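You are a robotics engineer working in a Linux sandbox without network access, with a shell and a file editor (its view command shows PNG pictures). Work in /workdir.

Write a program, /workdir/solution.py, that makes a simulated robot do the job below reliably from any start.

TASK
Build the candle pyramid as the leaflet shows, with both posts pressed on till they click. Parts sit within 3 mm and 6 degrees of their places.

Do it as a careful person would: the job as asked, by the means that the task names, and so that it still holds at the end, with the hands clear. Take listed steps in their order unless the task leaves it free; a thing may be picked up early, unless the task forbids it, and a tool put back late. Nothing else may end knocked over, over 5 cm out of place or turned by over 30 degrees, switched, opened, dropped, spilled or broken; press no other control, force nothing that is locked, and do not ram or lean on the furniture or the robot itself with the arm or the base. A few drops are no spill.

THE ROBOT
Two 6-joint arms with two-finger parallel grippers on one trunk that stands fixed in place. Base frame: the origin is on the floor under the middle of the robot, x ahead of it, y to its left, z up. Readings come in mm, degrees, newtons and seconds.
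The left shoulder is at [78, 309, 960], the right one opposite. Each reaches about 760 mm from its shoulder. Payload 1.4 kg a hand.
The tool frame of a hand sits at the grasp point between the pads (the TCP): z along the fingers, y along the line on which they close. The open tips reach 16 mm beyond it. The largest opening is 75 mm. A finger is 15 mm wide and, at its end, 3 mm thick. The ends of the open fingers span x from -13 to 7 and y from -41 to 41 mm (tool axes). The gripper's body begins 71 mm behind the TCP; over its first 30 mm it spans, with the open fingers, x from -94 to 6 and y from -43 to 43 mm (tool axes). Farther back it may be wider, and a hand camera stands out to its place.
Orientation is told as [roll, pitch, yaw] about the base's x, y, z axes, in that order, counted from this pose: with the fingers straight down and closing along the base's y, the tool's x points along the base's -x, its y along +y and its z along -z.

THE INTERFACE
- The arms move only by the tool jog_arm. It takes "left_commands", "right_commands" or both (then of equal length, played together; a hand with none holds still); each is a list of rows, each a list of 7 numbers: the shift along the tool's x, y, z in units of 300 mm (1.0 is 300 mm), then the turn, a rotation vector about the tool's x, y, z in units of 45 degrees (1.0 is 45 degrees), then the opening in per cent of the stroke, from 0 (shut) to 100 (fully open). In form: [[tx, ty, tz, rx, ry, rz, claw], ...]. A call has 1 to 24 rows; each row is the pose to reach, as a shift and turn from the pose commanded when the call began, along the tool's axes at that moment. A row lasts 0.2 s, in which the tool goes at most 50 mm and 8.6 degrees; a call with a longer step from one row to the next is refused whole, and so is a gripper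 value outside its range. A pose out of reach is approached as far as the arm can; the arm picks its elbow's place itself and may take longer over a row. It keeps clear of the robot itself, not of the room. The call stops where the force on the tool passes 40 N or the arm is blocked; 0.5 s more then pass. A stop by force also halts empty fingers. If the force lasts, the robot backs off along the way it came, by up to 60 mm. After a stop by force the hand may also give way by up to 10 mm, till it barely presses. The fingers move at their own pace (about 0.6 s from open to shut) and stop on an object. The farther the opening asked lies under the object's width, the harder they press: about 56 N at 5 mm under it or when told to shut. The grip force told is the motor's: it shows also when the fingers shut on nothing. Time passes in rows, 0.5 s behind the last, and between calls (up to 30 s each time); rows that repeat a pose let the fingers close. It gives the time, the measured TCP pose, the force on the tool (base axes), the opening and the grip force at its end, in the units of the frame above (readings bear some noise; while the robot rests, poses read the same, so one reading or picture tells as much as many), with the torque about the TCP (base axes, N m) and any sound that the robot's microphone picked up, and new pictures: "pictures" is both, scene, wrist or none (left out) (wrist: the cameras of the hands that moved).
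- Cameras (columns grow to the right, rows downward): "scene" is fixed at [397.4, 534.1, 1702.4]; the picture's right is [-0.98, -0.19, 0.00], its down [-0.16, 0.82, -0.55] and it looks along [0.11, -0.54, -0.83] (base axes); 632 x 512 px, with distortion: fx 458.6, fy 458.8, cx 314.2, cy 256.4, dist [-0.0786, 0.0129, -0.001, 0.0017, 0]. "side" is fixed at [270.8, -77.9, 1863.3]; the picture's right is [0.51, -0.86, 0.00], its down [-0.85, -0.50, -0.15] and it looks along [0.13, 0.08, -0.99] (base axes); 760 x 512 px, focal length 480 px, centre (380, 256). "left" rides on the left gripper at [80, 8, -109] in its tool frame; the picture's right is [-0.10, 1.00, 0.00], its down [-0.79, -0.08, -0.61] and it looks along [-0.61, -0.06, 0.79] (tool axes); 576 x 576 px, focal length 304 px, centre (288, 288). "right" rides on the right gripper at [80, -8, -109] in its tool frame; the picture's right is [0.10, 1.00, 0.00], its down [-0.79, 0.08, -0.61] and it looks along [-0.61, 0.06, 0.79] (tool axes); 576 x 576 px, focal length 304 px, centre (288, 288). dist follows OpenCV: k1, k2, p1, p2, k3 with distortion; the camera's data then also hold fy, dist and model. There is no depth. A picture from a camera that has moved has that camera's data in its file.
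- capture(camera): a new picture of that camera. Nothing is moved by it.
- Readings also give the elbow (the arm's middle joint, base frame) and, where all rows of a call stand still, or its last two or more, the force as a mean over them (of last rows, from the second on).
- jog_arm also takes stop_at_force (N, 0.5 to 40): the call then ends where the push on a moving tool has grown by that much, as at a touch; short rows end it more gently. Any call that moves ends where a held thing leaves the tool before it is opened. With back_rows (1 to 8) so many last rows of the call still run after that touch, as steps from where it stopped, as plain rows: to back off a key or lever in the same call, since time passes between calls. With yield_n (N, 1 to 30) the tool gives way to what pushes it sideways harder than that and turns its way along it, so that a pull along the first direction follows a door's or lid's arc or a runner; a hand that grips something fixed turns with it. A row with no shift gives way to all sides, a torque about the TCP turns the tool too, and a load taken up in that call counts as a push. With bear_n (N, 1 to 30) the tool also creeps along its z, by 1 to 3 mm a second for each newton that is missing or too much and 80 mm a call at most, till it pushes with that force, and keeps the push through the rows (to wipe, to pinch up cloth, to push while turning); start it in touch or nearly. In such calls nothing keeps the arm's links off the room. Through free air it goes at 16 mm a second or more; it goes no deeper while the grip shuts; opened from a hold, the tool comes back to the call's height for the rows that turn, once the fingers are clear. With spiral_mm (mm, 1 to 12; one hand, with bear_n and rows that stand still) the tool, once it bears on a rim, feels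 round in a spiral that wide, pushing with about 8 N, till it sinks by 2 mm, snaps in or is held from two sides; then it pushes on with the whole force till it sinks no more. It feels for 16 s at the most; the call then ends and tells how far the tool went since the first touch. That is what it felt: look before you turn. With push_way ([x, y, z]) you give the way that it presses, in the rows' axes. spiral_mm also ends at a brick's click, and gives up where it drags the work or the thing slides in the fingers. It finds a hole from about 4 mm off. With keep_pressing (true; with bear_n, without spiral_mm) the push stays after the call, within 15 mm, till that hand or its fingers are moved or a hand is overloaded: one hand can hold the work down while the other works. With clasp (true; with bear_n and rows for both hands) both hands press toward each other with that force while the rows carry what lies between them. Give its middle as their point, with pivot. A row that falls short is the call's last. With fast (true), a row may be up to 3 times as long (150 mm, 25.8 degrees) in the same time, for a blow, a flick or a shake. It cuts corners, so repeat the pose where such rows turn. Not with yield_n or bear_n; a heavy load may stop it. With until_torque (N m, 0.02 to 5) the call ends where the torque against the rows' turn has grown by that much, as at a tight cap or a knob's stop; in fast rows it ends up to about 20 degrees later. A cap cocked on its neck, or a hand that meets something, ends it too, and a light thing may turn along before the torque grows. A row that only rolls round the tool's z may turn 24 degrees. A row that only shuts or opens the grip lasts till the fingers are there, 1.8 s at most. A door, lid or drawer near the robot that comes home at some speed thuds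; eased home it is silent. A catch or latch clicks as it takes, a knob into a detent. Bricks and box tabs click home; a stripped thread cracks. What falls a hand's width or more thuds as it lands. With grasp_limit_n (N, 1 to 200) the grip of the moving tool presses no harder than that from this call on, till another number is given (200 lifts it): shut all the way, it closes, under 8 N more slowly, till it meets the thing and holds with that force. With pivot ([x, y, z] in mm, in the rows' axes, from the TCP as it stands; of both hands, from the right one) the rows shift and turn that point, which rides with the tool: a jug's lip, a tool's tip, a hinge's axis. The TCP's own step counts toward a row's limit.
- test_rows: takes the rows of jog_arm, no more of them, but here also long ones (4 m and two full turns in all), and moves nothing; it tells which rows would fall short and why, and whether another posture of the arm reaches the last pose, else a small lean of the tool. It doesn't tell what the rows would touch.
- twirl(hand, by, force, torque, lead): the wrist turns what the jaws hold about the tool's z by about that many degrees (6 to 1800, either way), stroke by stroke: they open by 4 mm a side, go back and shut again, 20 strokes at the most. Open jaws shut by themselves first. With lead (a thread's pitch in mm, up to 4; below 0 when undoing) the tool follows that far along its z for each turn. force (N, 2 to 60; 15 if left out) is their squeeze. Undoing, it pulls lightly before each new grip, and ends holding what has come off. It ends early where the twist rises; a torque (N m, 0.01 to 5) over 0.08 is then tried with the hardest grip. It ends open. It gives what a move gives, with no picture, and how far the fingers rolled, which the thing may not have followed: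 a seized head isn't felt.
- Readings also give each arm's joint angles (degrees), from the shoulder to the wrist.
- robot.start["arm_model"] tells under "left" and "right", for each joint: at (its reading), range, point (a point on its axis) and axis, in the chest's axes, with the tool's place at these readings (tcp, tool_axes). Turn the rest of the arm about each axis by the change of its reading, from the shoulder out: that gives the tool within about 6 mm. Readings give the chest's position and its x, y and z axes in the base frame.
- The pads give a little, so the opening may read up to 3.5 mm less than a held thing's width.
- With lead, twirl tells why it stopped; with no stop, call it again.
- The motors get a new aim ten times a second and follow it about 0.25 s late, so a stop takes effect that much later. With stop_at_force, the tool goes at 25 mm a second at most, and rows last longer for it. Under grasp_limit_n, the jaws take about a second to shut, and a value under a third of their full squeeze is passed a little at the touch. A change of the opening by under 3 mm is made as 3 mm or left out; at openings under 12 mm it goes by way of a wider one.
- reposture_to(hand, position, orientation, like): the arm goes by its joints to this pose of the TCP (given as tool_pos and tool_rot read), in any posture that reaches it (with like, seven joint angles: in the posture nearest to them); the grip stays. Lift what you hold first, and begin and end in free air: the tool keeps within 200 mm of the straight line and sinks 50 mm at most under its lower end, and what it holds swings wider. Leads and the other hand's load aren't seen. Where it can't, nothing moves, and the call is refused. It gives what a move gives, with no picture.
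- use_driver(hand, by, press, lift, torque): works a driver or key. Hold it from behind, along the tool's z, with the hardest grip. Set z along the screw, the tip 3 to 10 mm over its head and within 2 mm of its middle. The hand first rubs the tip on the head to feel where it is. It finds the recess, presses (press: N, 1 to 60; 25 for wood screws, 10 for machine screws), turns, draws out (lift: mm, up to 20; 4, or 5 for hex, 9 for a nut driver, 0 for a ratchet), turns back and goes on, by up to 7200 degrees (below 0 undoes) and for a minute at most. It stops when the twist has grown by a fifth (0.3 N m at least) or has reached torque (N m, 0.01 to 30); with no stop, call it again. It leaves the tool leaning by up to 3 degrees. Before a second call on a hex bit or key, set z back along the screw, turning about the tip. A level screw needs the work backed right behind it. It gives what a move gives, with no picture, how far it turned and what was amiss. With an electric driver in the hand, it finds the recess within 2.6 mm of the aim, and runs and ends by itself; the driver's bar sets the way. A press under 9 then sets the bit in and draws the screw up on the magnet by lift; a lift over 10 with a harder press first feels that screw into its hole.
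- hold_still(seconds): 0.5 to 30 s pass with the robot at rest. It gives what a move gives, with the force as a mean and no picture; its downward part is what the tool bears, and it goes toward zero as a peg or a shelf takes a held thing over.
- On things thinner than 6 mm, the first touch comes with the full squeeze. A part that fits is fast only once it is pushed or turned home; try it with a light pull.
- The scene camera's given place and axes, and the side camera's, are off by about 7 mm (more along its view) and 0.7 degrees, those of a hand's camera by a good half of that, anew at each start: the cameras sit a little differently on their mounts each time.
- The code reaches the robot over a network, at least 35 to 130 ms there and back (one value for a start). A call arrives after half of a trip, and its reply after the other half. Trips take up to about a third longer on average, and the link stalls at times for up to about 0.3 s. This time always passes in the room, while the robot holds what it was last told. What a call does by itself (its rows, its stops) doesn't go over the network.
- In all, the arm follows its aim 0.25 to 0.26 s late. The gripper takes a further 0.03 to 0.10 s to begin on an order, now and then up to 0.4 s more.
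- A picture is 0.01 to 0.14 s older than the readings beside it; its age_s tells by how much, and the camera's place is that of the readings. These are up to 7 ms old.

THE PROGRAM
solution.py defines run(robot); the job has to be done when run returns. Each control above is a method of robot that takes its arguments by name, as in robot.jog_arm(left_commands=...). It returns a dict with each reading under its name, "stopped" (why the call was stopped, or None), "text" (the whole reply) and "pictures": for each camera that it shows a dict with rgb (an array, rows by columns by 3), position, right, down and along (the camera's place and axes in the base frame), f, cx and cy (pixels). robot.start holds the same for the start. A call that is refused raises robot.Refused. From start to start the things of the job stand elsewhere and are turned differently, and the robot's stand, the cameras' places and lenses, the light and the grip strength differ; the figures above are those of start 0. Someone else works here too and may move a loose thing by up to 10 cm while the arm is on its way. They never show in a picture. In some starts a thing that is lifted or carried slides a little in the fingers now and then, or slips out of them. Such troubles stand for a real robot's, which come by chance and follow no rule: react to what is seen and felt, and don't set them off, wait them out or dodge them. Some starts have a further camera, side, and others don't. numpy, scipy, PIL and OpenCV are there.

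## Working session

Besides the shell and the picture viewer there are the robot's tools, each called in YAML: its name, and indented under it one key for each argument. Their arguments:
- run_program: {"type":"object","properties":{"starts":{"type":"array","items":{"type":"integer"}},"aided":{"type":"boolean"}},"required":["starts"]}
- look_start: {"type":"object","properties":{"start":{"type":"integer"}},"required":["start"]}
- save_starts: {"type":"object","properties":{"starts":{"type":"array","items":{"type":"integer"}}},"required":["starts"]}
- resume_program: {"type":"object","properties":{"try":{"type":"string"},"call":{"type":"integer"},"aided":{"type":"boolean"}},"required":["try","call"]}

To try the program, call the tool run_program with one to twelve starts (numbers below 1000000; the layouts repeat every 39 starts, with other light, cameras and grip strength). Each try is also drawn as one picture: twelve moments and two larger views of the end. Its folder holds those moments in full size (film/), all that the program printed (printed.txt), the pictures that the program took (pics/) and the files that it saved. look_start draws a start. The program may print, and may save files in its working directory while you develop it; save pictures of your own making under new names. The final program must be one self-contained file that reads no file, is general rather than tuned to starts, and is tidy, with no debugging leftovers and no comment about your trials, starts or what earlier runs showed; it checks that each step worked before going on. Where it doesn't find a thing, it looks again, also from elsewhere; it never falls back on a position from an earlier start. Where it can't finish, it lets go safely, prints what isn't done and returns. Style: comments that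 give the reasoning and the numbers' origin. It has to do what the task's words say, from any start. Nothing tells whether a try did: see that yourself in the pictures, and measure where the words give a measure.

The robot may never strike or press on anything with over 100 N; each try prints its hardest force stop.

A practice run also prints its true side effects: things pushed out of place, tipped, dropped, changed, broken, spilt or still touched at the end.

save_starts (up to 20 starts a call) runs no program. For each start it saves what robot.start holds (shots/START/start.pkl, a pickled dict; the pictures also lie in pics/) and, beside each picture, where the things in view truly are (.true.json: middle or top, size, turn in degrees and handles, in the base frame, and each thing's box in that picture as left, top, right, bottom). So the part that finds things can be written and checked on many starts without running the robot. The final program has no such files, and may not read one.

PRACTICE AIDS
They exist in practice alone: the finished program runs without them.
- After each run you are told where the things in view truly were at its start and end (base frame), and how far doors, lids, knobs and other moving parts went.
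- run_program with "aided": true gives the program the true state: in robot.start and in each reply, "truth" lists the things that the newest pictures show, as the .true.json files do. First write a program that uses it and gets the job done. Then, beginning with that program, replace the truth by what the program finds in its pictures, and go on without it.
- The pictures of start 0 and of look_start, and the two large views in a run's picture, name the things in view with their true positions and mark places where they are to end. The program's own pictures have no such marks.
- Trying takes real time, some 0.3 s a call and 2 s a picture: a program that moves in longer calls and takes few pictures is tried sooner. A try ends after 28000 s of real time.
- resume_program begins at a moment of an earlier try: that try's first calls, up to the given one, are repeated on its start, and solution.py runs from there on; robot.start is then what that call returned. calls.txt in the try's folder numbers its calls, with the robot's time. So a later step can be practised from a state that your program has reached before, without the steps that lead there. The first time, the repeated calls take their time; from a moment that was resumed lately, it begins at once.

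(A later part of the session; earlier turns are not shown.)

```bash
cd /workdir && cat src/30_shapes.py src/40_vision.py
```

```text
# --------------------------------------------------------------------------------------------
# The things' shapes. Sizes are in mm, measured by fitting these outlines to calibrated pictures.
# --------------------------------------------------------------------------------------------

TABLE, TRAY = 740.0, 749.0


def lathe(*profile, at=(0, 0), rims=(), drawn=True):
    """A turned piece: (radius, height) from the bottom up. Rims are further circles that show,
    such as a bore's mouth. A piece that is not drawn only hides things and is kept clear of."""
    return np.array(profile, float), np.array([*at, 0.0]), rims, drawn


class Kind:
    """A shape, with its z axis up and its origin under it, prepared for drawing its outline.

    marks are heights on the axis around which, out to about patch, the thing shows a colour.
    rests are the leans at which it may lie, each with the origin's height over the ground."""

    def __init__(self, name, pieces, colour=None, marks=(), patch=6, rests=((0, 0),), block=None,
                 period=0):
        self.name, self.colour, self.marks, self.patch, self.rests = name, colour, marks, patch, rests
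        self.period = period  # degrees after which the shape repeats about z; 0 if it is round
        cones, flanks, creases = [], [], []
        for profile, at, rims, drawn in pieces:
            for (r0, z0), (r1, z1) in zip(profile, profile[1:]):
                if z1 > z0:
                    slope = (r1 - r0) / (z1 - z0)
                    cones.append((*at[:2], z0, z1, r0, slope))
                    count = drawn * int((z1 - z0) ** 0.75 * 0.8 + 0.3)
                    flanks += [(*at[:2], z0 + rise, r0 + slope * rise, slope)
                               for rise in (np.arange(count) + 0.5) * (z1 - z0) / max(count, 1)]
            sides = np.diff(np.r_[[[0, profile[0, 1]]], profile, [[0, profile[-1, 1]]]], axis=0)
            normals = sides[:, ::-1] * [1, -1] / norm(sides, axis=1)[:, None]
            if drawn:
                creases += [self.crease(at, *corner, *normals[i:i + 2])
                            for i, corner in enumerate(profile)]
            creases += [self.crease(at, *rim, (0, 1), (0, -1)) for rim in rims]
        if block:
            creases += self.block_edges(np.array(block, float))
        self.cones, self.flanks = np.array(cones), np.reshape(flanks, (-1, 5))
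        self.creases = np.concatenate(creases) if creases else np.zeros((0, 4, 3))
        self.height = self.cones[:, 3].max()
        self.radii = self.cones[:, 4] + np.maximum(
            self.cones[:, 5] * (self.cones[:, 3] - self.cones[:, 2]), 0)
        self.radius = (norm(self.cones[:, :2], axis=1) + self.radii).max()
        # Points all over the surface, to keep a carried thing clear of others.
        self.skin = np.concatenate([
            circle(radius, 6 + int(radius / 2.5), z) + (x, y, 0) for x, y, z0, z1, r0, slope in cones
            for z in np.linspace(z0, z1, 2 + int((z1 - z0) / 20))
            for radius in np.arange(r0 + slope * (z - z0), 0, -25)])

    @staticmethod
    def crease(at, radius, height, below, above):
        """Points of a circle, each with its tangent and the normals of the faces that meet there."""
        out, up = circle(1, int(10 * np.sqrt(radius))), np.array([0, 0, 1.0])
        return np.stack([at + radius * out + height * up, np.cross(up, out),
                         below[0] * out + below[1] * up, above[0] * out + above[1] * up], 1)

    @staticmethod
    def block_edges(size):
        edges, axes = [], np.eye(3)
        for i, j, k in ((0, 1, 2), (1, 2, 0), (2, 0, 1)):
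            for a, b in ((1, 1), (1, -1), (-1, 1), (-1, -1)):
                middle = (a * axes[j] + b * axes[k] + axes[2]) * size / 2
                edges.append([(middle + axes[i] * size * part, axes[i] * a * b, a * axes[j], b * axes[k])
                              for part in np.linspace(-0.45, 0.45, int(size[i] ** 0.65))])
        return edges

    def outline(self, eye):
        """Points and tangents of the edges that face an eye: creases and the cones' contours."""
        points, tangents, first, second = np.swapaxes(self.creases, 0, 1)
        faces = ((eye - points) * first).sum(1) > 0, ((eye - points) * second).sum(1) > 0
        convex = (np.cross(first, second) * tangents).sum(1) * np.where(self.period == 180, 0, 1) <= 1e-9
        sharp = (first * second).sum(1) < 0.85
        keep = (faces[0] ^ faces[1]) & convex | faces[0] & faces[1] & sharp
        toward = eye - self.flanks[:, :3]
        radius, slope = self.flanks[:, 3:4], self.flanks[:, 4:5]
        cosine = (radius + slope * toward[:, 2:]) / norm(toward[:, :2], axis=1, keepdims=True)
        grazed = abs(cosine[:, 0]) < 1
        points, tangents = [points[keep]], [tangents[keep]]
        for side in (-1, 1):
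            angle = np.radians(bearing(toward)) + side * np.arccos(np.clip(cosine[:, 0], -1, 1))
            out = np.c_[np.cos(angle), np.sin(angle), 0 * angle]
            points.append((self.flanks[:, :3] + radius * out)[grazed])
            tangents.append((slope * out + [0, 0, 1])[grazed])
        return np.concatenate(points), np.concatenate(tangents)


RINGS = [(70, 55), (70, -55), (-70, 55), (-70, -55)]
POST_PEGS = [(0, 70), (0, -70)]
SINGER_PEGS = circle(33, 3)[:, :2]

BASE = Kind("base", [
    lathe((108, 6), (108, 18.7), (105, 22)),
    lathe((15.7, 22), (15.7, 27.5), (2.9, 27.5), (2.9, 40.4), (1.3, 42)),
    *[lathe((15.55, 22), (15.55, 30), at=at, rims=[(12.3, 30)]) for at in RINGS],
    *[lathe((4, 22), (4, 34.5), (2.5, 36), at=at) for at in POST_PEGS]],
    "brass", marks=[27], patch=13, period=180)
CUP = Kind("cup", [lathe((10.3, 0), (10.3, 9), (17, 11), (17, 13), (9.6, 13), (9.6, 27.3),
                         rims=[(8, 27.3)])],
           "brass", marks=[13], patch=14, rests=[(0, 0), (54, 8.3), (115, 20.2)])
SINGER = Kind("singer", [lathe((9.5, 0), (8.8, 28.5), (5, 33.5), (6.8, 37.5), (6.4, 43.5), (8.4, 43.5),
                               (8.4, 44.6), (5.9, 44.6), (5.9, 51.8), rims=[(8.8, 28.5)])],
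              "red", marks=[6, 18], patch=9, rests=[(0, 0), (90, 9.5), (60, 8.2)])
CANDLE = Kind("candle", [lathe((7, 0), (7, 62.5), (2, 72.7)), lathe((1, 72), (1, 78), drawn=False)],
              "brass", marks=[24, 40, 56], rests=[(0, 0), (90, 7)])
TURNTABLE = Kind("turntable", [
    lathe((50, 1.5), (50, 6.6)), lathe((8.8, 6.6), (8.8, 39.6), rims=[(6.8, 39.6)]),
    *[lathe((2.7, 6.6), (2.7, 14.7), (1.7, 15.7), at=at) for at in SINGER_PEGS]],
    "green", marks=[6], patch=40, period=120)
POST = Kind("post", [lathe((9.9, 0), (9.9, 32), (7.5, 35.5), (9.9, 40.5), (7.5, 46.5), (9.9, 50.2),
                           (9.9, 150.3), (3.85, 150.3), (3.85, 167), (1.9, 170))],
            "wood", marks=[60, 90, 120, 145], rests=[(0, 0), (90, 9.9)])
BAR = Kind("bar", [
    lathe((7.3, 13.5), (7.3, 18), rims=[(5.8, 18)]),
    *[lathe((11.5, 0), (11.5, 13.5), at=(0, y), drawn=False, rims=[(4.15, 13.5)] * (abs(y) == 70))
      for y in (-76, -70, -52, -35, -17, 0, 17, 35, 52, 70, 76)]],
    "brass", marks=[17], block=(24, 172, 13.5), period=180)
SPINDLE = Kind("spindle", [lathe((2.35, 0), (2.35, 150), (6.8, 150), (6.8, 165.8), (2.2, 165.8),
                                 (2.2, 178.5), (1.1, 180.5))],
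               "brass", marks=[158], rests=[(0, 0), (88, 2.4)])
FAN = Kind("fan", [lathe((13.7, 11.5), (13.7, 17.3), (8.6, 20.2), (8.6, 35.3), (4.9, 39.6)),
                   lathe((83, 0), (83, 11), drawn=False)], "red", marks=[18, 30], patch=10)
# Candles and the spindle come standing in wooden holders, which stay on the trays.
HOLDERS = {CANDLE: Kind("holder", [lathe((12, 0), (12, 14), drawn=False)]),
           SPINDLE: Kind("holder", [lathe((10.5, 0), (10.5, 40), drawn=False)])}


class Thing:
    def __init__(self, kind, pose):
        self.kind, self.pose = kind, pose
        self.score, self.seen = 0.0, 0  # from the last fit
        self.host = self.seat = None  # once built in: the thing that it sits on, and where

    def middle(self):
        return carry(self.pose, (0, 0, self.kind.height / 2))

    def extent(self):
        return np.hypot(self.kind.radius, self.kind.height / 2)

    def hides(self, points, eye):
        """Which points' sight lines cut one of the cones, shrunk so that its own edges stay."""
        lengths = norm(eye - points, axis=1, keepdims=True)
        way = (eye - points) / lengths
        close = norm(np.cross(self.middle() - points, way), axis=1) < self.extent()
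        if close.any():
            x, y, z0, z1, r0, slope = self.kind.cones.T
            px, py, pz = carry(inv(self.pose), points[close]).T[..., None]
            dx, dy, dz = (way[close] @ self.pose[:3, :3] + 1e-9).T[..., None]
            ends = (z0 + 0.1 - pz) / dz, (z1 - 0.1 - pz) / dz
            enter = np.maximum(np.minimum(*ends), 0.3)
            leave = np.minimum(np.maximum(*ends), lengths[close])
            px, py, r, dr = px - x, py - y, r0 - 0.35 + slope * (pz - z0), slope * dz
            a, b, c = dx * dx + dy * dy - dr * dr, px * dx + py * dy - r * dr, px * px + py * py - r * r
            inside = [(a * s + 2 * b) * s + c < 0
                      for s in (enter, leave, np.clip(-b / (a + 1e-12), enter, leave))]
            close[close] = (np.any(inside, 0) & (leave > enter)).any(1)
        return close

    def distance(self, points):
        """From points to the thing, its cones taken as cylinders; negative inside."""
        x, y, z0, z1 = self.kind.cones.T[:4]
        px, py, pz = carry(inv(self.pose), points).T[..., None]
        out, beyond = np.hypot(px - x, py - y) - self.kind.radii, np.maximum(z0 - pz, pz - z1)
        return (np.hypot(np.maximum(out, 0), np.maximum(beyond, 0))
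                + np.minimum(np.maximum(out, beyond), 0)).min(1)


def hand_spheres(width):
    """Groups of spheres (x, y, z, radius) that fill the hand, in the tool frame: two fingers, the
    body, the wrist and the camera on its stalk. The fingers were measured in side views."""
    finger = []
    for z in (14.5, 9, 2, -7, -18, -31, -46, -62):
        back, radius = [np.interp(z, (-62, -50, -10, 16), sizes)
                        for sizes in ((-90, -66, -30, -7), (13, 12.2, 3.7, 1.5))]
        finger += [(x, width / 2 + radius, z, radius)
                   for x in np.linspace(back + radius, 7 - radius, 4)]
    body = [(x, y, -85, 20) for x in (-77, -44, -11) for y in (-27, 0, 27)]
    wrist = [(-44, 0, z, 32) for z in (-115, -145, -175)]
    camera = [(x, 0, -122, 7) for x in (0, 15, 30, 45, 60)] + [(87, 0, -118, 24)]
    return [np.array(group) for group in (finger, np.multiply(finger, (1, -1, 1, 1)), body, wrist, camera)]


def arm_spheres(arm, q, width):
    """The hand's groups and the forearm in the base frame, for one set of angles or a stack."""
    elbow, wrist, tool = arm.links(q)
    forearm = np.array([(x, 0, min(x, 60), 42) for x in (0, 50, 100, 150, 200, 245)])
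    frames = [tool] * 5 + [elbow, wrist]
    groups = hand_spheres(width) + [forearm, np.array([(35, 0, 0, 40), (74, 0, 0, 42)])]
    return [(carry(frame, group[:, :3]), group[:, 3]) for frame, group in zip(frames, groups)]


# --------------------------------------------------------------------------------------------
# Pictures, and fitting outlines to them
# --------------------------------------------------------------------------------------------

def sample(image, pixels):
    """Values between the pixels of an image that is stored in thousandths."""
    return cv2.remap(image, pixels.astype(np.float32), None, cv2.INTER_LINEAR,
                     borderMode=cv2.BORDER_REPLICATE) * np.float32(1e-3)


class Picture:
    """A hand camera's picture. Its pose starts as the arm's calibration has it."""

    def __init__(self, arm, raw, arms):
        self.arm, self.focal = arm, raw["f"]
        self.centre = np.array([raw["cx"], raw["cy"]]) - 0.5
        self.postures = {each: (each.q.copy(), each.width) for each in arms}
        # The square root evens out the contrast of edges in light and in shadow.
        tone = cv2.GaussianBlur(np.sqrt(raw["rgb"].astype(np.float32) + 4), (0, 0), 0.6)
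        across, down = (cv2.Sobel(tone, -1, *order) / 8 for order in ((1, 0), (0, 1)))
        # Edge strength with its doubled direction, so that both polarities count alike.
        grain = cv2.GaussianBlur(np.dstack([(across ** 2 - down ** 2).sum(2),
                                            (2 * across * down).sum(2)]), (0, 0), 0.8)
        grain /= norm(grain, axis=2, keepdims=True) + 0.06
        self.tone, self.grain = np.int16(1000 * tone), np.int16(1000 * grain)
        self.refresh()

    def reckoned(self):
        return self.arm.links(self.postures[self.arm][0])[2] @ self.arm.mount

    def refresh(self):
        """Takes over the latest calibration, and masks what the arms cover."""
        self.pose = self.reckoned()
        self.masked = np.zeros(self.tone.shape[:2], np.uint8)
        for arm, posture in self.postures.items():
            for centres, radii in arm_spheres(arm, *posture)[:4 if arm is self.arm else None]:
                corners = (centres[:, None] + (1.25 * radii + 1.2)[:, None, None]
                           * (circle(1, 8) @ self.pose[:3, :3].T)).reshape(-1, 3)
                pixels, depths = self.project(corners)
                if (depths > 15).sum() > 2:
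                    hull = cv2.convexHull(pixels[depths > 15].round().astype(np.int32))
                    cv2.fillConvexPoly(self.masked, hull, 1)

    def project(self, points):
        local = (points - self.pose[:3, 3]) @ self.pose[:3, :3]
        return local[..., :2] / np.maximum(local[..., 2:], 1) * self.focal + self.centre, local[..., 2]

    def shows(self, points, things=()):
        pixels, depths = self.project(points)
        shown = (depths > 30) & ((pixels > 4) & (pixels < len(self.tone) - 5)).all(1)
        shown[shown] = self.masked[tuple(pixels[shown].round().astype(int).T[::-1])] == 0
        for thing in things:
            shown[shown] = ~thing.hides(points[shown], self.pose[:3, 3])
        return shown

    def edges(self, thing, others):
        """A thing's visible edge points: places, pixels, normals in the picture, and the rates at
        which a shift in space moves them along these normals."""
        eye = self.pose[:3, 3]
        points, tangents = thing.kind.outline(carry(inv(thing.pose), eye))
        points, tangents = carry(thing.pose, points), tangents @ thing.pose[:3, :3].T
        way = (thing.middle() - eye) / norm(thing.middle() - eye)
        shown = self.shows(points, [thing] + [
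            other for other in others if other is not thing
            and norm(np.cross(other.middle() - eye, way)) < other.extent() + thing.extent()])
        points, tangents = points[shown], tangents[shown]
        pixels, depths = self.project(points)
        planes = np.cross(points - eye, tangents)
        planes /= norm(planes @ self.pose[:3, :2], axis=1, keepdims=True) + 1e-9
        return points, pixels, planes @ self.pose[:3, :2], planes * self.focal / depths[:, None]

    def search(self, pixels, normals, spread):
        """For each point the offset of the likeliest edge along its normal, and its weight."""
        offsets = np.arange(-int(5 * spread + 4), int(5 * spread + 5)) / 2
        line = pixels[:, None] + normals[:, None] * offsets[:, None]
        sideways = normals[:, None, ::-1] * [1, -1]
        tones = sum(sample(self.tone, line + side * sideways) for side in (-1, 0, 1)) / 3
        slopes = norm(tones[:, 3:] - tones[:, :-3], axis=2) / 1.5
        before, slope, after = slopes[:, :-2], slopes[:, 1:-1], slopes[:, 2:]
        peak = (slope >= before) & (slope > after)
        places = offsets[2:-3] + 0.25 + 0.25 * peak * (before - after) / np.minimum(
            before - 2 * slope + after, -1e-6)
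        best = np.arange(len(pixels)), (peak * slope * np.exp(-0.5 * (places / spread) ** 2)).argmax(1)
        strength = (peak * slope)[best] ** 2
        return places[best], strength / (strength + 0.25)


def fit(pictures, things, movers, others, spreads=(3, 2, 1.5, 1, 1)):
    """Moves things and cameras till the things' outlines lie on the pictures' edges.

    Each mover is (members, frame, sigmas): its members move as one, and sigmas say how far it may
    be off along and about the frame's axes. Each thing is told how many points of its outline
    were seen, and as its score the share of them that meet an edge: 0.5 to 0.8 in a true fit."""
    prior = np.concatenate([sigmas for _, _, sigmas in movers]).astype(float) ** -2
    frames, total = [frame for _, frame, _ in movers], np.zeros(len(prior))
    for spread in spreads:
        rows, offsets, weights, owners = [], [], [], []
        for picture in pictures:
            for number, thing in enumerate(things):
                points, pixels, normals, rates = picture.edges(thing, others)
                if len(points):
                    offset, weight = picture.search(pixels, normals, spread)
                    rows.append(np.hstack([
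                        ((thing in members) - (picture in members)) * np.c_[
                            rates @ frame[:3, :3],
                            np.radians(np.cross(points - frame[:3, 3], rates)) @ frame[:3, :3]]
                        for (members, _, _), frame in zip(movers, frames)]))
                    offsets, weights, owners = [*offsets, offset], [*weights, weight], [
                        *owners, np.full(len(points), number)]
        if not rows:
            for thing in things:
                thing.score, thing.seen = 0.0, 0
            return
        rows, offsets, weights, owners = map(np.concatenate, (rows, offsets, weights, owners))
        step = np.zeros(len(prior))
        for _ in range(5):
            trust = weights / (1 + ((offsets - rows @ step) / (0.4 * spread)) ** 2) / spread ** 2
            step = np.linalg.solve(rows.T @ (rows * trust[:, None]) + np.diag(prior),
                                   rows.T @ (trust * offsets) - prior * total)
        total += step
        for index, (members, _, _) in enumerate(movers):
            moved = frames[index] @ nudged(np.eye(4), step[6 * index:6 * index + 6], np.zeros(3))
            for member in members:
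                member.pose = moved @ inv(frames[index]) @ member.pose
            frames[index] = moved
    hits = weights * (abs(offsets - rows @ step) < 0.8)
    for number, thing in enumerate(things):
        thing.seen = (owners == number).sum()
        thing.score = hits[owners == number].sum() / (thing.seen + 10)


def snap(pictures, thing, others, steps=8, levels=(0,)):
    """Shifts a thing over the ground to where its outline best meets edges of the same direction.
    This reaches farther than fit(). Returns the mean agreement."""
    views = [(picture, *picture.edges(thing, others)[1:]) for picture in pictures]
    nearest = min(norm(picture.pose[:3, 3] - thing.middle()) for picture in pictures)
    shifts = np.arange(-steps, steps + 1) * nearest / 180
    grid = np.stack(np.meshgrid(shifts, shifts, levels), -1).reshape(-1, 3)
    votes, count = np.zeros(len(grid)), 10
    for picture, pixels, normals, _ in views:
        if len(pixels):
            moves = picture.project(thing.middle() + grid)[0] - picture.project(thing.middle())[0]
            doubled = np.c_[normals[:, 0] ** 2 - normals[:, 1] ** 2, 2 * normals.prod(1)]
            votes += np.maximum((sample(picture.grain, pixels + moves[:, None]) * doubled).sum(2), 0).sum(1)
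            count += len(pixels)
    best = np.argmax(votes - 1e-3 * norm(grid, axis=1))
    thing.pose = shift(*grid[best]) @ thing.pose
    return votes[best] / count
```

```bash
cd /workdir && cat src/50_finding.py src/60_bench.py
```

```text
# --------------------------------------------------------------------------------------------
# Calibrating, and finding things
# --------------------------------------------------------------------------------------------

# Middle and half width of each material in (log red/green, log blue/green), the table being grey.
COLOURS = {"brass": ((0.27, -0.87), (0.3, 0.45)), "red": ((1.2, 0.0), (0.55, 0.35)),
           "green": ((-0.5, -0.3), (0.36, 0.25)), "wood": ((0.36, -0.27), (0.2, 0.18)),
           "grey": ((0.0, 0.0), (0.12, 0.12))}
GROUND_LEVEL = (TABLE + TRAY) / 2
GROUND = np.stack(np.broadcast_arrays(*np.ogrid[130:780:3, -620:620:3], GROUND_LEVEL), -1)


def hues(picture, points):
    rgb = picture.tone[tuple(picture.project(points)[0].round().astype(int).T[::-1])]
    return 2 * np.log(rgb[:, ::2] / rgb[:, 1:2])


def balance_colours(arm, pictures, base):
    """Takes the bare table around the base as the camera's grey."""
    points = carry(base.pose, circle(BASE.radius + 14, 120))
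    arm.grey = np.median(np.concatenate(
        [hues(each, points[each.shows(points, [base])]) for each in pictures if each.arm is arm]), 0)


def votes(pictures, points, colour, things=()):
    """For each point, how many pictures show the colour there, and how many show the point."""
    middle, width = COLOURS[colour]
    ayes, views = np.zeros((2, len(points)))
    for picture in pictures:
        shown = picture.shows(points, things)
        if shown.any():
            views += shown
            ayes[shown] += norm((hues(picture, points[shown]) - picture.arm.grey - middle) / width, axis=1) < 1
    return ayes, views


def find_mount(arm, pictures):
    """Corrects the camera's place on the hand by where it sees the open fingers' tips. In the
    brightest of several pictures the fingers alone stay dark."""
    left, top, zoom = 130, 200, 4
    tone = np.max([each.tone.mean(2) for each in pictures], 0)[top:top + 130, left:-left]
    tone = cv2.resize(tone, None, fx=zoom, fy=zoom, interpolation=cv2.INTER_CUBIC)
    dark = tone < np.percentile(tone, (5, 60)) @ (0.6, 0.4)
    _, labels, stats, _ = cv2.connectedComponentsWithStats(dark.astype(np.uint8))
    tips = []
    for label in 1 + np.argsort(-stats[1:, cv2.CC_STAT_AREA])[:2]:
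        blob = np.argwhere(labels == label)[:, ::-1]
        tips.append(list((blob[blob[:, 1] < blob[:, 1].min() + 3 * zoom].mean(0) + 0.5) / zoom - 0.5))
    tips = (np.array(sorted(tips)) + (left, top) - pictures[0].centre) / pictures[0].focal

    def misses(step):
        local = carry(inv(shift(*step) @ arm.mount), [(5.5, -39.3, 15.3), (5.5, 39.3, 15.3)])
        return (local[:, :2] / local[:, 2:] - tips).ravel()
    arm.mount = shift(*least_squares(misses, np.zeros(3)).x) @ arm.mount


def calibrate(arms, sightings, base):
    """Fits the joints' errors, the trunk's height and lean, and the base's place to the poses in
    which the cameras saw the base. The table is level, and its height is TABLE, by definition."""
    mounts, start = [arm.mount for arm in arms], base.pose
    # Expected values and their spread. The task tells of 2 to 6 degrees in all at the hand, and of
    # 0.4 degrees for a camera; the arms' weight leans the trunk by about a degree.
    usual = np.r_[[*np.zeros(6), *SAG, 0, 0, 0] * 2, 0, 0, -0.9, 0, 0, 0]
    sigmas = np.r_[[*[3] * 6, *[0.4] * 6] * 2, 8, 0.3, 0.4, 200, 200, 30]

    def misses(values):
        trunk = nudged(np.eye(4), np.r_[0, 0, values[24:27], 0], np.array([0, 0, 960]))
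        for arm, mount, own in zip(arms, mounts, values[:24].reshape(2, 12)):
            arm.flaws, arm.trunk = own[:9], trunk
            arm.mount = nudged(mount, np.r_[0, 0, 0, own[9:]], np.zeros(3))
        base.pose = shift(*values[-3:-1]) @ start @ turn("z", values[-1])
        # A sighting is good to about 0.7 mm and 0.15 degrees, the gears' play included.
        errors = np.ravel([gap(picture.reckoned() @ seen, base.pose, base.pose[:3, 3])
                           / ([0.7] * 3 + [0.15] * 3) for picture, seen in sightings])
        return np.r_[errors / (1 + (errors / 3) ** 2) ** 0.25, (values - usual) / sigmas]
    return misses(least_squares(misses, usual, x_scale=sigmas).x)[:-30].reshape(-1, 6)


def rest_poses(kind, rest, place):
    """The ways in which a thing may lie in one of its rests with its marks over a place."""
    tilt, rise = rest
    yaws = np.arange(0, 360, 20) if tilt else np.arange(0, kind.period or 1, 340 / kind.radius)
    poses = turn("z", yaws) @ turn("y", tilt)
    poses[:, :3, 3] = place - carry(poses, [(0, 0, np.mean(kind.marks))])[:, 0]
    poses[:, 2, 3] = place[2] + rise
    return poses


def resting(thing, across=6, up=2, tilt=None):
    """The mover for a thing that rests on the ground; one that stands is close to level."""
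    tilt = tilt or (1.5 if lean(thing.pose) < 5 else 12)
    return [thing], shift(*thing.middle()), (across, across, up, tilt, tilt, 10)


def candidates(pictures, kind, ground):
    """Places on the ground, best first, over which the pictures agree on the kind's colour."""
    blobs = []
    for marks in [kind.marks] + [[rise] for tilt, rise in kind.rests if tilt > 85 and kind is not CUP]:
        ayes, views = np.mean([votes(pictures, ground.reshape(-1, 3) + (0, 0, mark), kind.colour)
                               for mark in marks], 0)
        share = (ayes / (views + 0.5)).reshape(GROUND.shape[:2])
        # A patch of the right size stands out from its surroundings; a cloth of that colour doesn't.
        blobs.append(cv2.GaussianBlur(share, (0, 0), kind.patch / 5)
                     - cv2.GaussianBlur(share, (0, 0), kind.patch * 0.8))
    share = blobs[0] if len(blobs) == 1 else np.maximum(blobs[0], 0.8 * blobs[1])
    peaks = (share == cv2.dilate(share, np.ones((11, 11)))) & (share > 0.04)
    return ground[peaks][np.argsort(-share[peaks])]


def sight_base(picture, guess=None):
    """The base's pose as one picture shows it, though the camera may be 7 degrees off."""
    best = Thing(BASE, None)
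    for place in candidates([picture], BASE, GROUND)[:10] if guess is None else [None]:
        tries = [Thing(BASE, pose) for pose in ([guess] if place is None else
                                                rest_poses(BASE, (0, -4.5), place)[::4])]
        for thing in sorted(tries, key=lambda thing: -snap([picture], thing, []))[:2]:
            fit([picture], [thing], [resting(thing, 30, 30, 6)], [], (8, 6, 5, 4, 3, 2, 1.5, 1, 1))
            thing.score *= min(thing.seen / 350, 1)
            best = max(best, thing, key=lambda thing: thing.score)
        if best.score > 0.55:
            break
    return best


def plausible(pictures, thing, others):
    """1 if a thing shows its colour and has table or tray around it, as folds of cloth have not."""
    patch = np.concatenate([circle(thing.kind.patch, 12, mark) for mark in thing.kind.marks])
    ayes, views = votes(pictures, carry(thing.pose, patch), thing.kind.colour, others)
    around = circle(thing.extent() + 10, 24, GROUND_LEVEL) + thing.middle() * (1, 1, 0)
    bare, seen = np.sum([votes(pictures, around, colour, [thing, *others]) for colour in ("grey", "wood")], (0, 2))
    return min(ayes.sum() / (views.sum() + 1) / 0.25, 1) * min((2 * bare + 4) / (seen + 4) / 0.75, 1) ** 2


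def refine(pictures, thing, others):
    """Fits a resting thing to pictures whose cameras may each be a little off."""
    pictures = [copy(picture) for picture in pictures]
    cameras = [([each], each.pose, (1, 1, 0.5, 0.1, 0.1, 0.1)) for each in pictures] * (len(pictures) > 1)
    fit(pictures, [thing], [resting(thing), *cameras], others)


def nearest(pictures, point, others):
    """The four closest pictures that show a point."""
    return sorted((each for each in pictures if each.shows(point[None], others)[0]),
                  key=lambda each: norm(each.pose[:3, 3] - point))[:4]


def recognise(pictures, kind, place, others):
    """The best reading of what the nearest pictures show at a place as a thing of this kind."""
    pictures = nearest(pictures, place + (0, 0, np.mean(kind.marks)), others)
    best = Thing(kind, shift(*place))
    for rest in kind.rests if pictures else []:
        tries = [Thing(kind, pose) for pose in rest_poses(kind, rest, place)]
        hiding = others + [Thing(HOLDERS[kind], shift(*place[:2], TRAY))
                           for _ in range(kind in HOLDERS and not rest[0])]
        levels = TABLE - GROUND_LEVEL, TRAY - GROUND_LEVEL
        for thing in sorted(tries, key=lambda thing: -snap(pictures, thing, hiding, 7, levels))[:2]:
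            refine(pictures, thing, hiding)
            thing.score *= min(thing.seen / 150, 1) * plausible(pictures, thing, hiding)
            best = max(best, thing, key=lambda thing: thing.score)
    return best


# --------------------------------------------------------------------------------------------
# The bench: what stands where, and how the arms get about
# --------------------------------------------------------------------------------------------

# Large things come first, as they hide the small ones.
PARTS = {TURNTABLE: 1, FAN: 1, POST: 2, SPINDLE: 1, CANDLE: 4, BAR: 1, SINGER: 3, CUP: 4}
# Hand poses (x, y, yaw, tilt) from which the left camera covers its half of the table.
SURVEY = [(240, 500, 10, 0), (360, 480, 10, 10), (450, 380, 0, 25), (340, 340, 0, 5),
          (450, 190, -15, 25), (360, 170, -15, 10), (260, 170, -15, 0), (220, 330, 0, 0)]
SURVEY_HEIGHT = 985  # the tips then pass 35 mm over the spindle, the tallest loose thing
PARKED = np.array([-35.0, -22, 112, 62, 90, 0])
MARGIN = 22  # kept in fast moves, which stray by up to about 10 mm


def cell(points):
    """Index into maps of the GROUND grid."""
    index = np.round((points[..., :2] - GROUND[0, 0, :2]) / 3).astype(int)
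    return tuple(np.moveaxis(np.clip(index, 0, np.subtract(GROUND.shape[:2], 1)), -1, 0))


def spheres(arm, q, width, loaded=True):
    """All of an arm's spheres and the points of its load, as centres and radii."""
    groups = arm_spheres(arm, q, width)
    if arm.load and loaded:
        skin = arm.load.kind.skin
        groups.append((carry(arm.links(q)[2] @ arm.grip, skin), np.zeros(len(skin))))
    return np.concatenate([c for c, _ in groups], -2), np.concatenate([r for _, r in groups])


class Bench:
    def __init__(self, robot):
        self.robot, self.arms = robot, [Arm(robot, side) for side in ("left", "right")]
        self.things, self.base = [], None
        self.floor, self.room = np.full(GROUND.shape[:2], TRAY), np.zeros(GROUND.shape[:2])
        self.unknown = TRAY + SPINDLE.height - 5  # how high things not yet found may reach
        self.tours = 0
        self.handled = None  # the part that is being worked on
        self.aimed, self.failed = np.eye(4), []  # tool poses: the last tried, and those that failed

    def other(self, arm):
        return self.arms[arm is self.arms[0]]

    def built(self):
        return [self.base] + [thing for thing in self.things if thing.host]

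    def loose(self, kind):
        return [thing for thing in self.things if thing.kind is kind and not thing.host]

    def missing(self, kind):
        return PARTS[kind] - sum(thing.kind is kind for thing in self.things)

    def besides(self, thing):
        return [other for other in self.things if other is not thing]

    def look(self, arm):
        raw = self.robot.capture(camera=arm.side)["pictures"][arm.side]
        arm.note_pose(camera_pose(raw) @ inv(arm.given_mount))
        if arm.load:
            arm.load.pose = arm.tool @ arm.grip
        return Picture(arm, raw, self.arms)

    def clearance(self, arm, q, width, handled=None):
        """For a stack of postures, the distances from things and from the ground; the robot's own
        parts count as things. In planning for a thing to be handled, that thing, any load and the
        other arm, which can make way, are left out."""
        centres, radii = spheres(arm, q, width, not handled)
        x, y, z = np.moveaxis(centres, -1, 0)
        # The slab that the arms stand on gets a wide berth, since the robot enforces its own.
        slab = np.hypot(np.maximum(x - 150, 0), np.maximum(abs(z - 825) - 27, 0))
        shoulders = np.maximum(np.hypot(x - 60, abs(y) - 300) - 60, z - 1020)
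        room = np.minimum(np.minimum(0.6 * (slab - radii), shoulders - radii).min(1), 50)
        for thing in self.things:
            if thing is not handled and thing is not arm.load:
                near = norm(centres - thing.middle(), axis=2) - radii < thing.extent() + room[:, None]
                if near.any():
                    distances = np.full(near.shape, np.inf)
                    distances[near] = thing.distance(centres[near])
                    room = np.minimum(room, (distances - radii).min(1))
        if not handled:
            other = self.other(arm)
            room = np.minimum(room, apart((centres, radii), spheres(other, other.q, other.width)))
        return room, (z - radii - np.maximum(self.floor[cell(centres)], self.unknown)).min(1)

    def free(self, arm, q):
        """The room that an arm as it is, with its load, would have in a stack of postures."""
        return np.minimum(*self.clearance(arm, q, arm.width))

    def route(self, arm, goal):
        """The shortest chain of joint-space lines to a posture that keeps the margin, or as much
        of it as its ends allow. Lines are only checked once a shortest chain uses them."""
        ends = np.array([arm.q, goal])
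        tools, rooms = arm.links(ends)[2], self.free(arm, ends)
        lifted, allowed = arm.angles(shift(z=np.array([[15, 35, 60, 100, 150, 210]]).T) @ tools)
        bent = (ends[:, None] + list(product((-14, 0, 14), (-45, -28, -14, -5), (-20, 0, 20, 40),
                                             (-30, 0, 30), [0], [0]))).reshape(-1, 6)
        vias = np.r_[lifted[allowed], bent[((bent > LOWEST) & (bent < HIGHEST)).all(1)]]

        def clear(q):
            away = cdist(arm.links(q)[2][:, :3, 3], tools[:, :3, 3])
            return self.free(arm, q) > np.minimum((rooms - 1.5 + 0.12 * away).min(1), MARGIN)
        nodes = np.r_[ends, vias[clear(vias)]]
        places = arm.links(nodes)[2][:, :3, 3]
        lengths = cdist(places, places) + 2 * cdist(nodes, nodes)
        costs, checked = lengths + 80, set()
        for _ in range(600):
            before, chain = dijkstra(costs, indices=0, return_predecessors=True)[1], [1]
            while chain[0] > 0:
                chain.insert(0, before[chain[0]])
            if chain[0] < 0:
                break
            for i, j in sorted(set(zip(chain, chain[1:])) - checked):
                if not clear(np.linspace(nodes[i], nodes[j], 3 + int(lengths[i, j] / 14))).all():
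                    costs[i, j] = costs[j, i] = np.inf
                    break
                checked.add((i, j))
            else:
                return nodes[chain[1:]]
        raise Hitch(f"the {arm.side} arm finds no clear way")

    def travel(self, arm, goal, rest=3):
        *vias, goal = self.route(arm, goal)
        for q in vias:
            arm.follow([q], 36)
        arm.follow([goal], 36, rest)

    def park(self, arm):
        if abs(arm.q - PARKED).max() > 5:
            self.travel(arm, PARKED, rest=0)

    def viewpoints(self, arm, target, ranges):
        """Free postures in which the camera has a target in the part of its picture that the
        fingers leave open."""
        yaw, tilt, far, above, aside = np.transpose(list(product(
            np.arange(-130, 71, 12) * arm.sign, range(-8, 73, 10), ranges, (14, 27), (-18, 0, 18))))
        tools = hand_pose((0, 0, 0), yaw, tilt)
        eyes = tools @ arm.mount @ turn("x", above) @ turn("y", aside)
        tools[:, :3, 3] = target - eyes[:, :3, 2] * far[:, None] - eyes[:, :3, 3]
        q, allowed = arm.angles(tools)
        return q[allowed][self.free(arm, q[allowed]) > MARGIN + 3]

    def best_view(self, arm, points, ranges, beside=None, spare=None):
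        """Goes to where the camera sees most of some points, from close by and across the sight
        line from an earlier camera. spare is a posture that the other arm is going to take."""
        target, other = points.mean(0), self.other(arm)
        q = self.viewpoints(arm, target, ranges)
        if spare is not None:
            q = q[apart(spheres(arm, q, arm.width), spheres(other, spare, STROKE)) > MARGIN]
        eyes = (arm.links(q)[2] @ arm.mount)[:, :3, 3]
        starts, ends = np.tile(points, (len(q), 1)), np.repeat(eyes, len(points), 0)
        hidden = np.any([thing.hides(starts, ends) for thing in self.things], 0)
        ways = (ends - starts) / norm(ends - starts, axis=1, keepdims=True)
        for centres, radii in arm_spheres(other, other.q, other.width):
            along = np.maximum(ways @ centres.T - (ways * starts).sum(1, keepdims=True), 0)
            hidden |= (cdist(starts, centres) ** 2 - along ** 2 < (1.25 * radii + 2) ** 2).any(1)
        ranges = norm(eyes - target, axis=1)
        merits = (1.05 - hidden.reshape(len(q), len(points)).mean(1)) / ranges
        if beside is not None:
            merits *= 0.1 + norm(np.cross(eyes - target, beside - target), axis=1) / ranges / norm(beside - target)
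        for best in np.argsort(-merits * (1 - norm(q - arm.q, axis=1) / 1500))[:12:4]:
            with suppress(Hitch):
                return self.travel(arm, q[best])
        raise Hitch(f"the {arm.side} camera finds no viewpoint")

    def inspect(self, place):
        """Close pictures of a place from two sides, as far as the nearer arm gets there."""
        arm, pictures = self.arms[int(place[1] < 0)], []
        self.park(self.other(arm))
        with suppress(Hitch):
            for _ in range(2):
                self.best_view(arm, place + circle(22, 8), (200, 250, 310, 380),
                               pictures[0].pose[:3, 3] if pictures else None)
                pictures.append(self.look(arm))
        return pictures

    def tour(self):
        """Pictures of the whole table. Each further tour looks from somewhat other poses."""
        pictures, veer = [], (0, 18, -18)[self.tours % 3]
        self.tours += 1
        for arm in self.arms:
            self.park(self.other(arm))
            for x, y, yaw, tilt in SURVEY:
                q, allowed = arm.angles(hand_pose((x, (y - veer) * arm.sign, SURVEY_HEIGHT),
                                                  (yaw + veer) * arm.sign, tilt))
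                if allowed and self.free(arm, q[None])[0] > MARGIN:
                    self.travel(arm, q)
                    pictures.append(self.look(arm))
        return pictures

    def sight(self, pictures, sightings):
        """Adds the base's pose in each picture that shows it well, and calibrates by them all."""
        for picture in pictures:
            picture.refresh()
            seen = sight_base(picture, self.base.pose if self.things else None)
            if picture not in sightings and seen.score > 0.5:
                self.base = self.base or Thing(BASE, shift(*seen.pose[:2, 3], TABLE)
                                               @ turn("z", bearing(seen.pose[:, 0])))
                flipped = seen.pose[:3, 0] @ self.base.pose[:3, 0] < 0
                sightings[picture] = inv(picture.pose) @ seen.pose @ turn("z", 180 * flipped)
        if not sightings:
            raise Hitch("the pyramid's base is not to be seen")
        calibrate(self.arms, sightings.items(), self.base)
        self.things = [self.base]

    def survey(self):
        """Calibrates both arms on the base, then finds the parts and the trays."""
        pictures, sightings = self.tour(), {}
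        for arm in self.arms:
            find_mount(arm, [each for each in pictures if each.arm is arm])
        self.sight(pictures, sightings)
        for arm in self.arms[::-1]:
            self.park(self.other(arm))
            # Postures that differ as much as can be tell the joints' errors apart.
            choice = self.viewpoints(arm, self.base.middle(), (300, 350, 410))
            chosen = [choice[np.argmin(norm(choice - choice.mean(0), axis=1))]]
            while len(chosen) < 6:
                scale = np.array([2, 2, 2, 1, 1, 0.6])
                chosen.append(choice[cdist(choice * scale, chosen * scale).min(1).argmax()])
            while chosen:
                self.travel(arm, chosen.pop(cdist([arm.q], chosen).argmin()))
                pictures.append(self.look(arm))
        for _ in range(2):
            self.sight([each for each in pictures if each not in sightings], sightings)
        for picture in pictures:
            picture.refresh()
        for arm in self.arms:
            balance_colours(arm, pictures, self.base)
        self.find_parts(pictures, 0.6)
        self.map_floor(pictures)

    def find_parts(self, pictures, sure):
        for kind in PARTS:
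            if self.missing(kind):
                self.unknown = TRAY + max(each.height for each in PARTS if self.missing(each))
                self.find(pictures, kind, sure)
        self.unknown = 0

    def find(self, pictures, kind, sure):
        """Adds the best matches for those things of a kind that are not accounted for. A match
        whose score is not sure is looked at from close by first."""
        ground, matches = GROUND.copy(), []
        ground[norm(GROUND - self.base.middle(), axis=2) < BASE.radius, 2] += 22  # the base's top
        for place in candidates(pictures, kind, ground)[:self.missing(kind) + 14]:
            mark = place[None] + (0, 0, np.mean(kind.marks))
            if all(thing.distance(mark)[0] > 0 for thing in self.things):
                matches.append(recognise(pictures, kind, place, self.things))
            if sum(match.score > 0.6 for match in matches) > self.missing(kind):
                break
        doubtful = [match for match in matches if 0.15 < match.score < sure]
        while self.missing(kind) and matches:
            match = max(matches, key=lambda thing: thing.score)
            matches.remove(match)
            if any(thing.distance(match.middle()[None])[0] < 1 for thing in self.things):
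                continue
            if match in doubtful:
                mark = carry(match.pose, (0, 0, np.mean(kind.marks)))
                pictures += self.inspect(mark)
                place = np.r_[mark[:2], ground[cell(mark)][2]]
                matches.append(recognise(pictures, kind, place, self.things))
            elif match.score > 0.36:
                trace("found", kind.name, match.middle(), lean(match.pose), match.score)
                self.things.append(match)
                if kind in HOLDERS and lean(match.pose) < 10:
                    self.things.append(Thing(HOLDERS[kind], shift(*match.pose[:2, 3], TRAY)))

    def map_floor(self, pictures):
        """Tells trays from table by colour; hidden ground is taken to be like the nearest seen."""
        shares = []
        for colour, height in (("grey", TABLE), ("wood", TRAY)):
            ayes, views = votes(pictures, GROUND.reshape(-1, 3) + (0, 0, height - GROUND_LEVEL), colour, self.things)
            shares.append(cv2.GaussianBlur((ayes / (views + 0.3)).reshape(GROUND.shape[:2]), (0, 0), 0.8))
        table, tray = shares[0] > 0.55, cv2.morphologyEx(
            np.uint8(shares[1] > 0.45), cv2.MORPH_OPEN, np.ones((4, 4))) > 0
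        hidden = cv2.dilate(np.uint8(views.reshape(table.shape) < 1), np.ones((5, 5))) > 0
        strange = cv2.morphologyEx(np.uint8(~(table | tray | hidden)), cv2.MORPH_OPEN, np.ones((5, 5))) > 0
        tray = tray[tuple(distance_transform_edt(~(table | tray), return_indices=True)[1])]
        self.floor = np.where(cv2.dilate(np.uint8(tray), np.ones((2, 2))), TRAY, TABLE)
        # The room's floor may look like the table, so only the ground among the things is trusted.
        rims = np.concatenate([thing.middle() + circle(thing.kind.radius + 25, 16) for thing in self.things])
        among = cv2.fillConvexPoly(np.zeros(tray.shape, np.uint8),
                                   cv2.convexHull(np.int32(cell(rims)[::-1]).T), 1) > 0
        # How far the ground around each place is flat and bare.
        self.room = 3 * sum(distance_transform_edt(among & ~strange & level) for level in (tray, ~tray))


def apart(first, second):
    """The least distance between a stack of sphere sets and one other set, less a berth of 15 mm."""
    (centres, radii), (others, sizes) = first, second
    pairs = cdist(centres.reshape(-1, 3), others) - sizes
    return (pairs.min(1).reshape(centres.shape[:2]) - radii).min(1) - 15
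```

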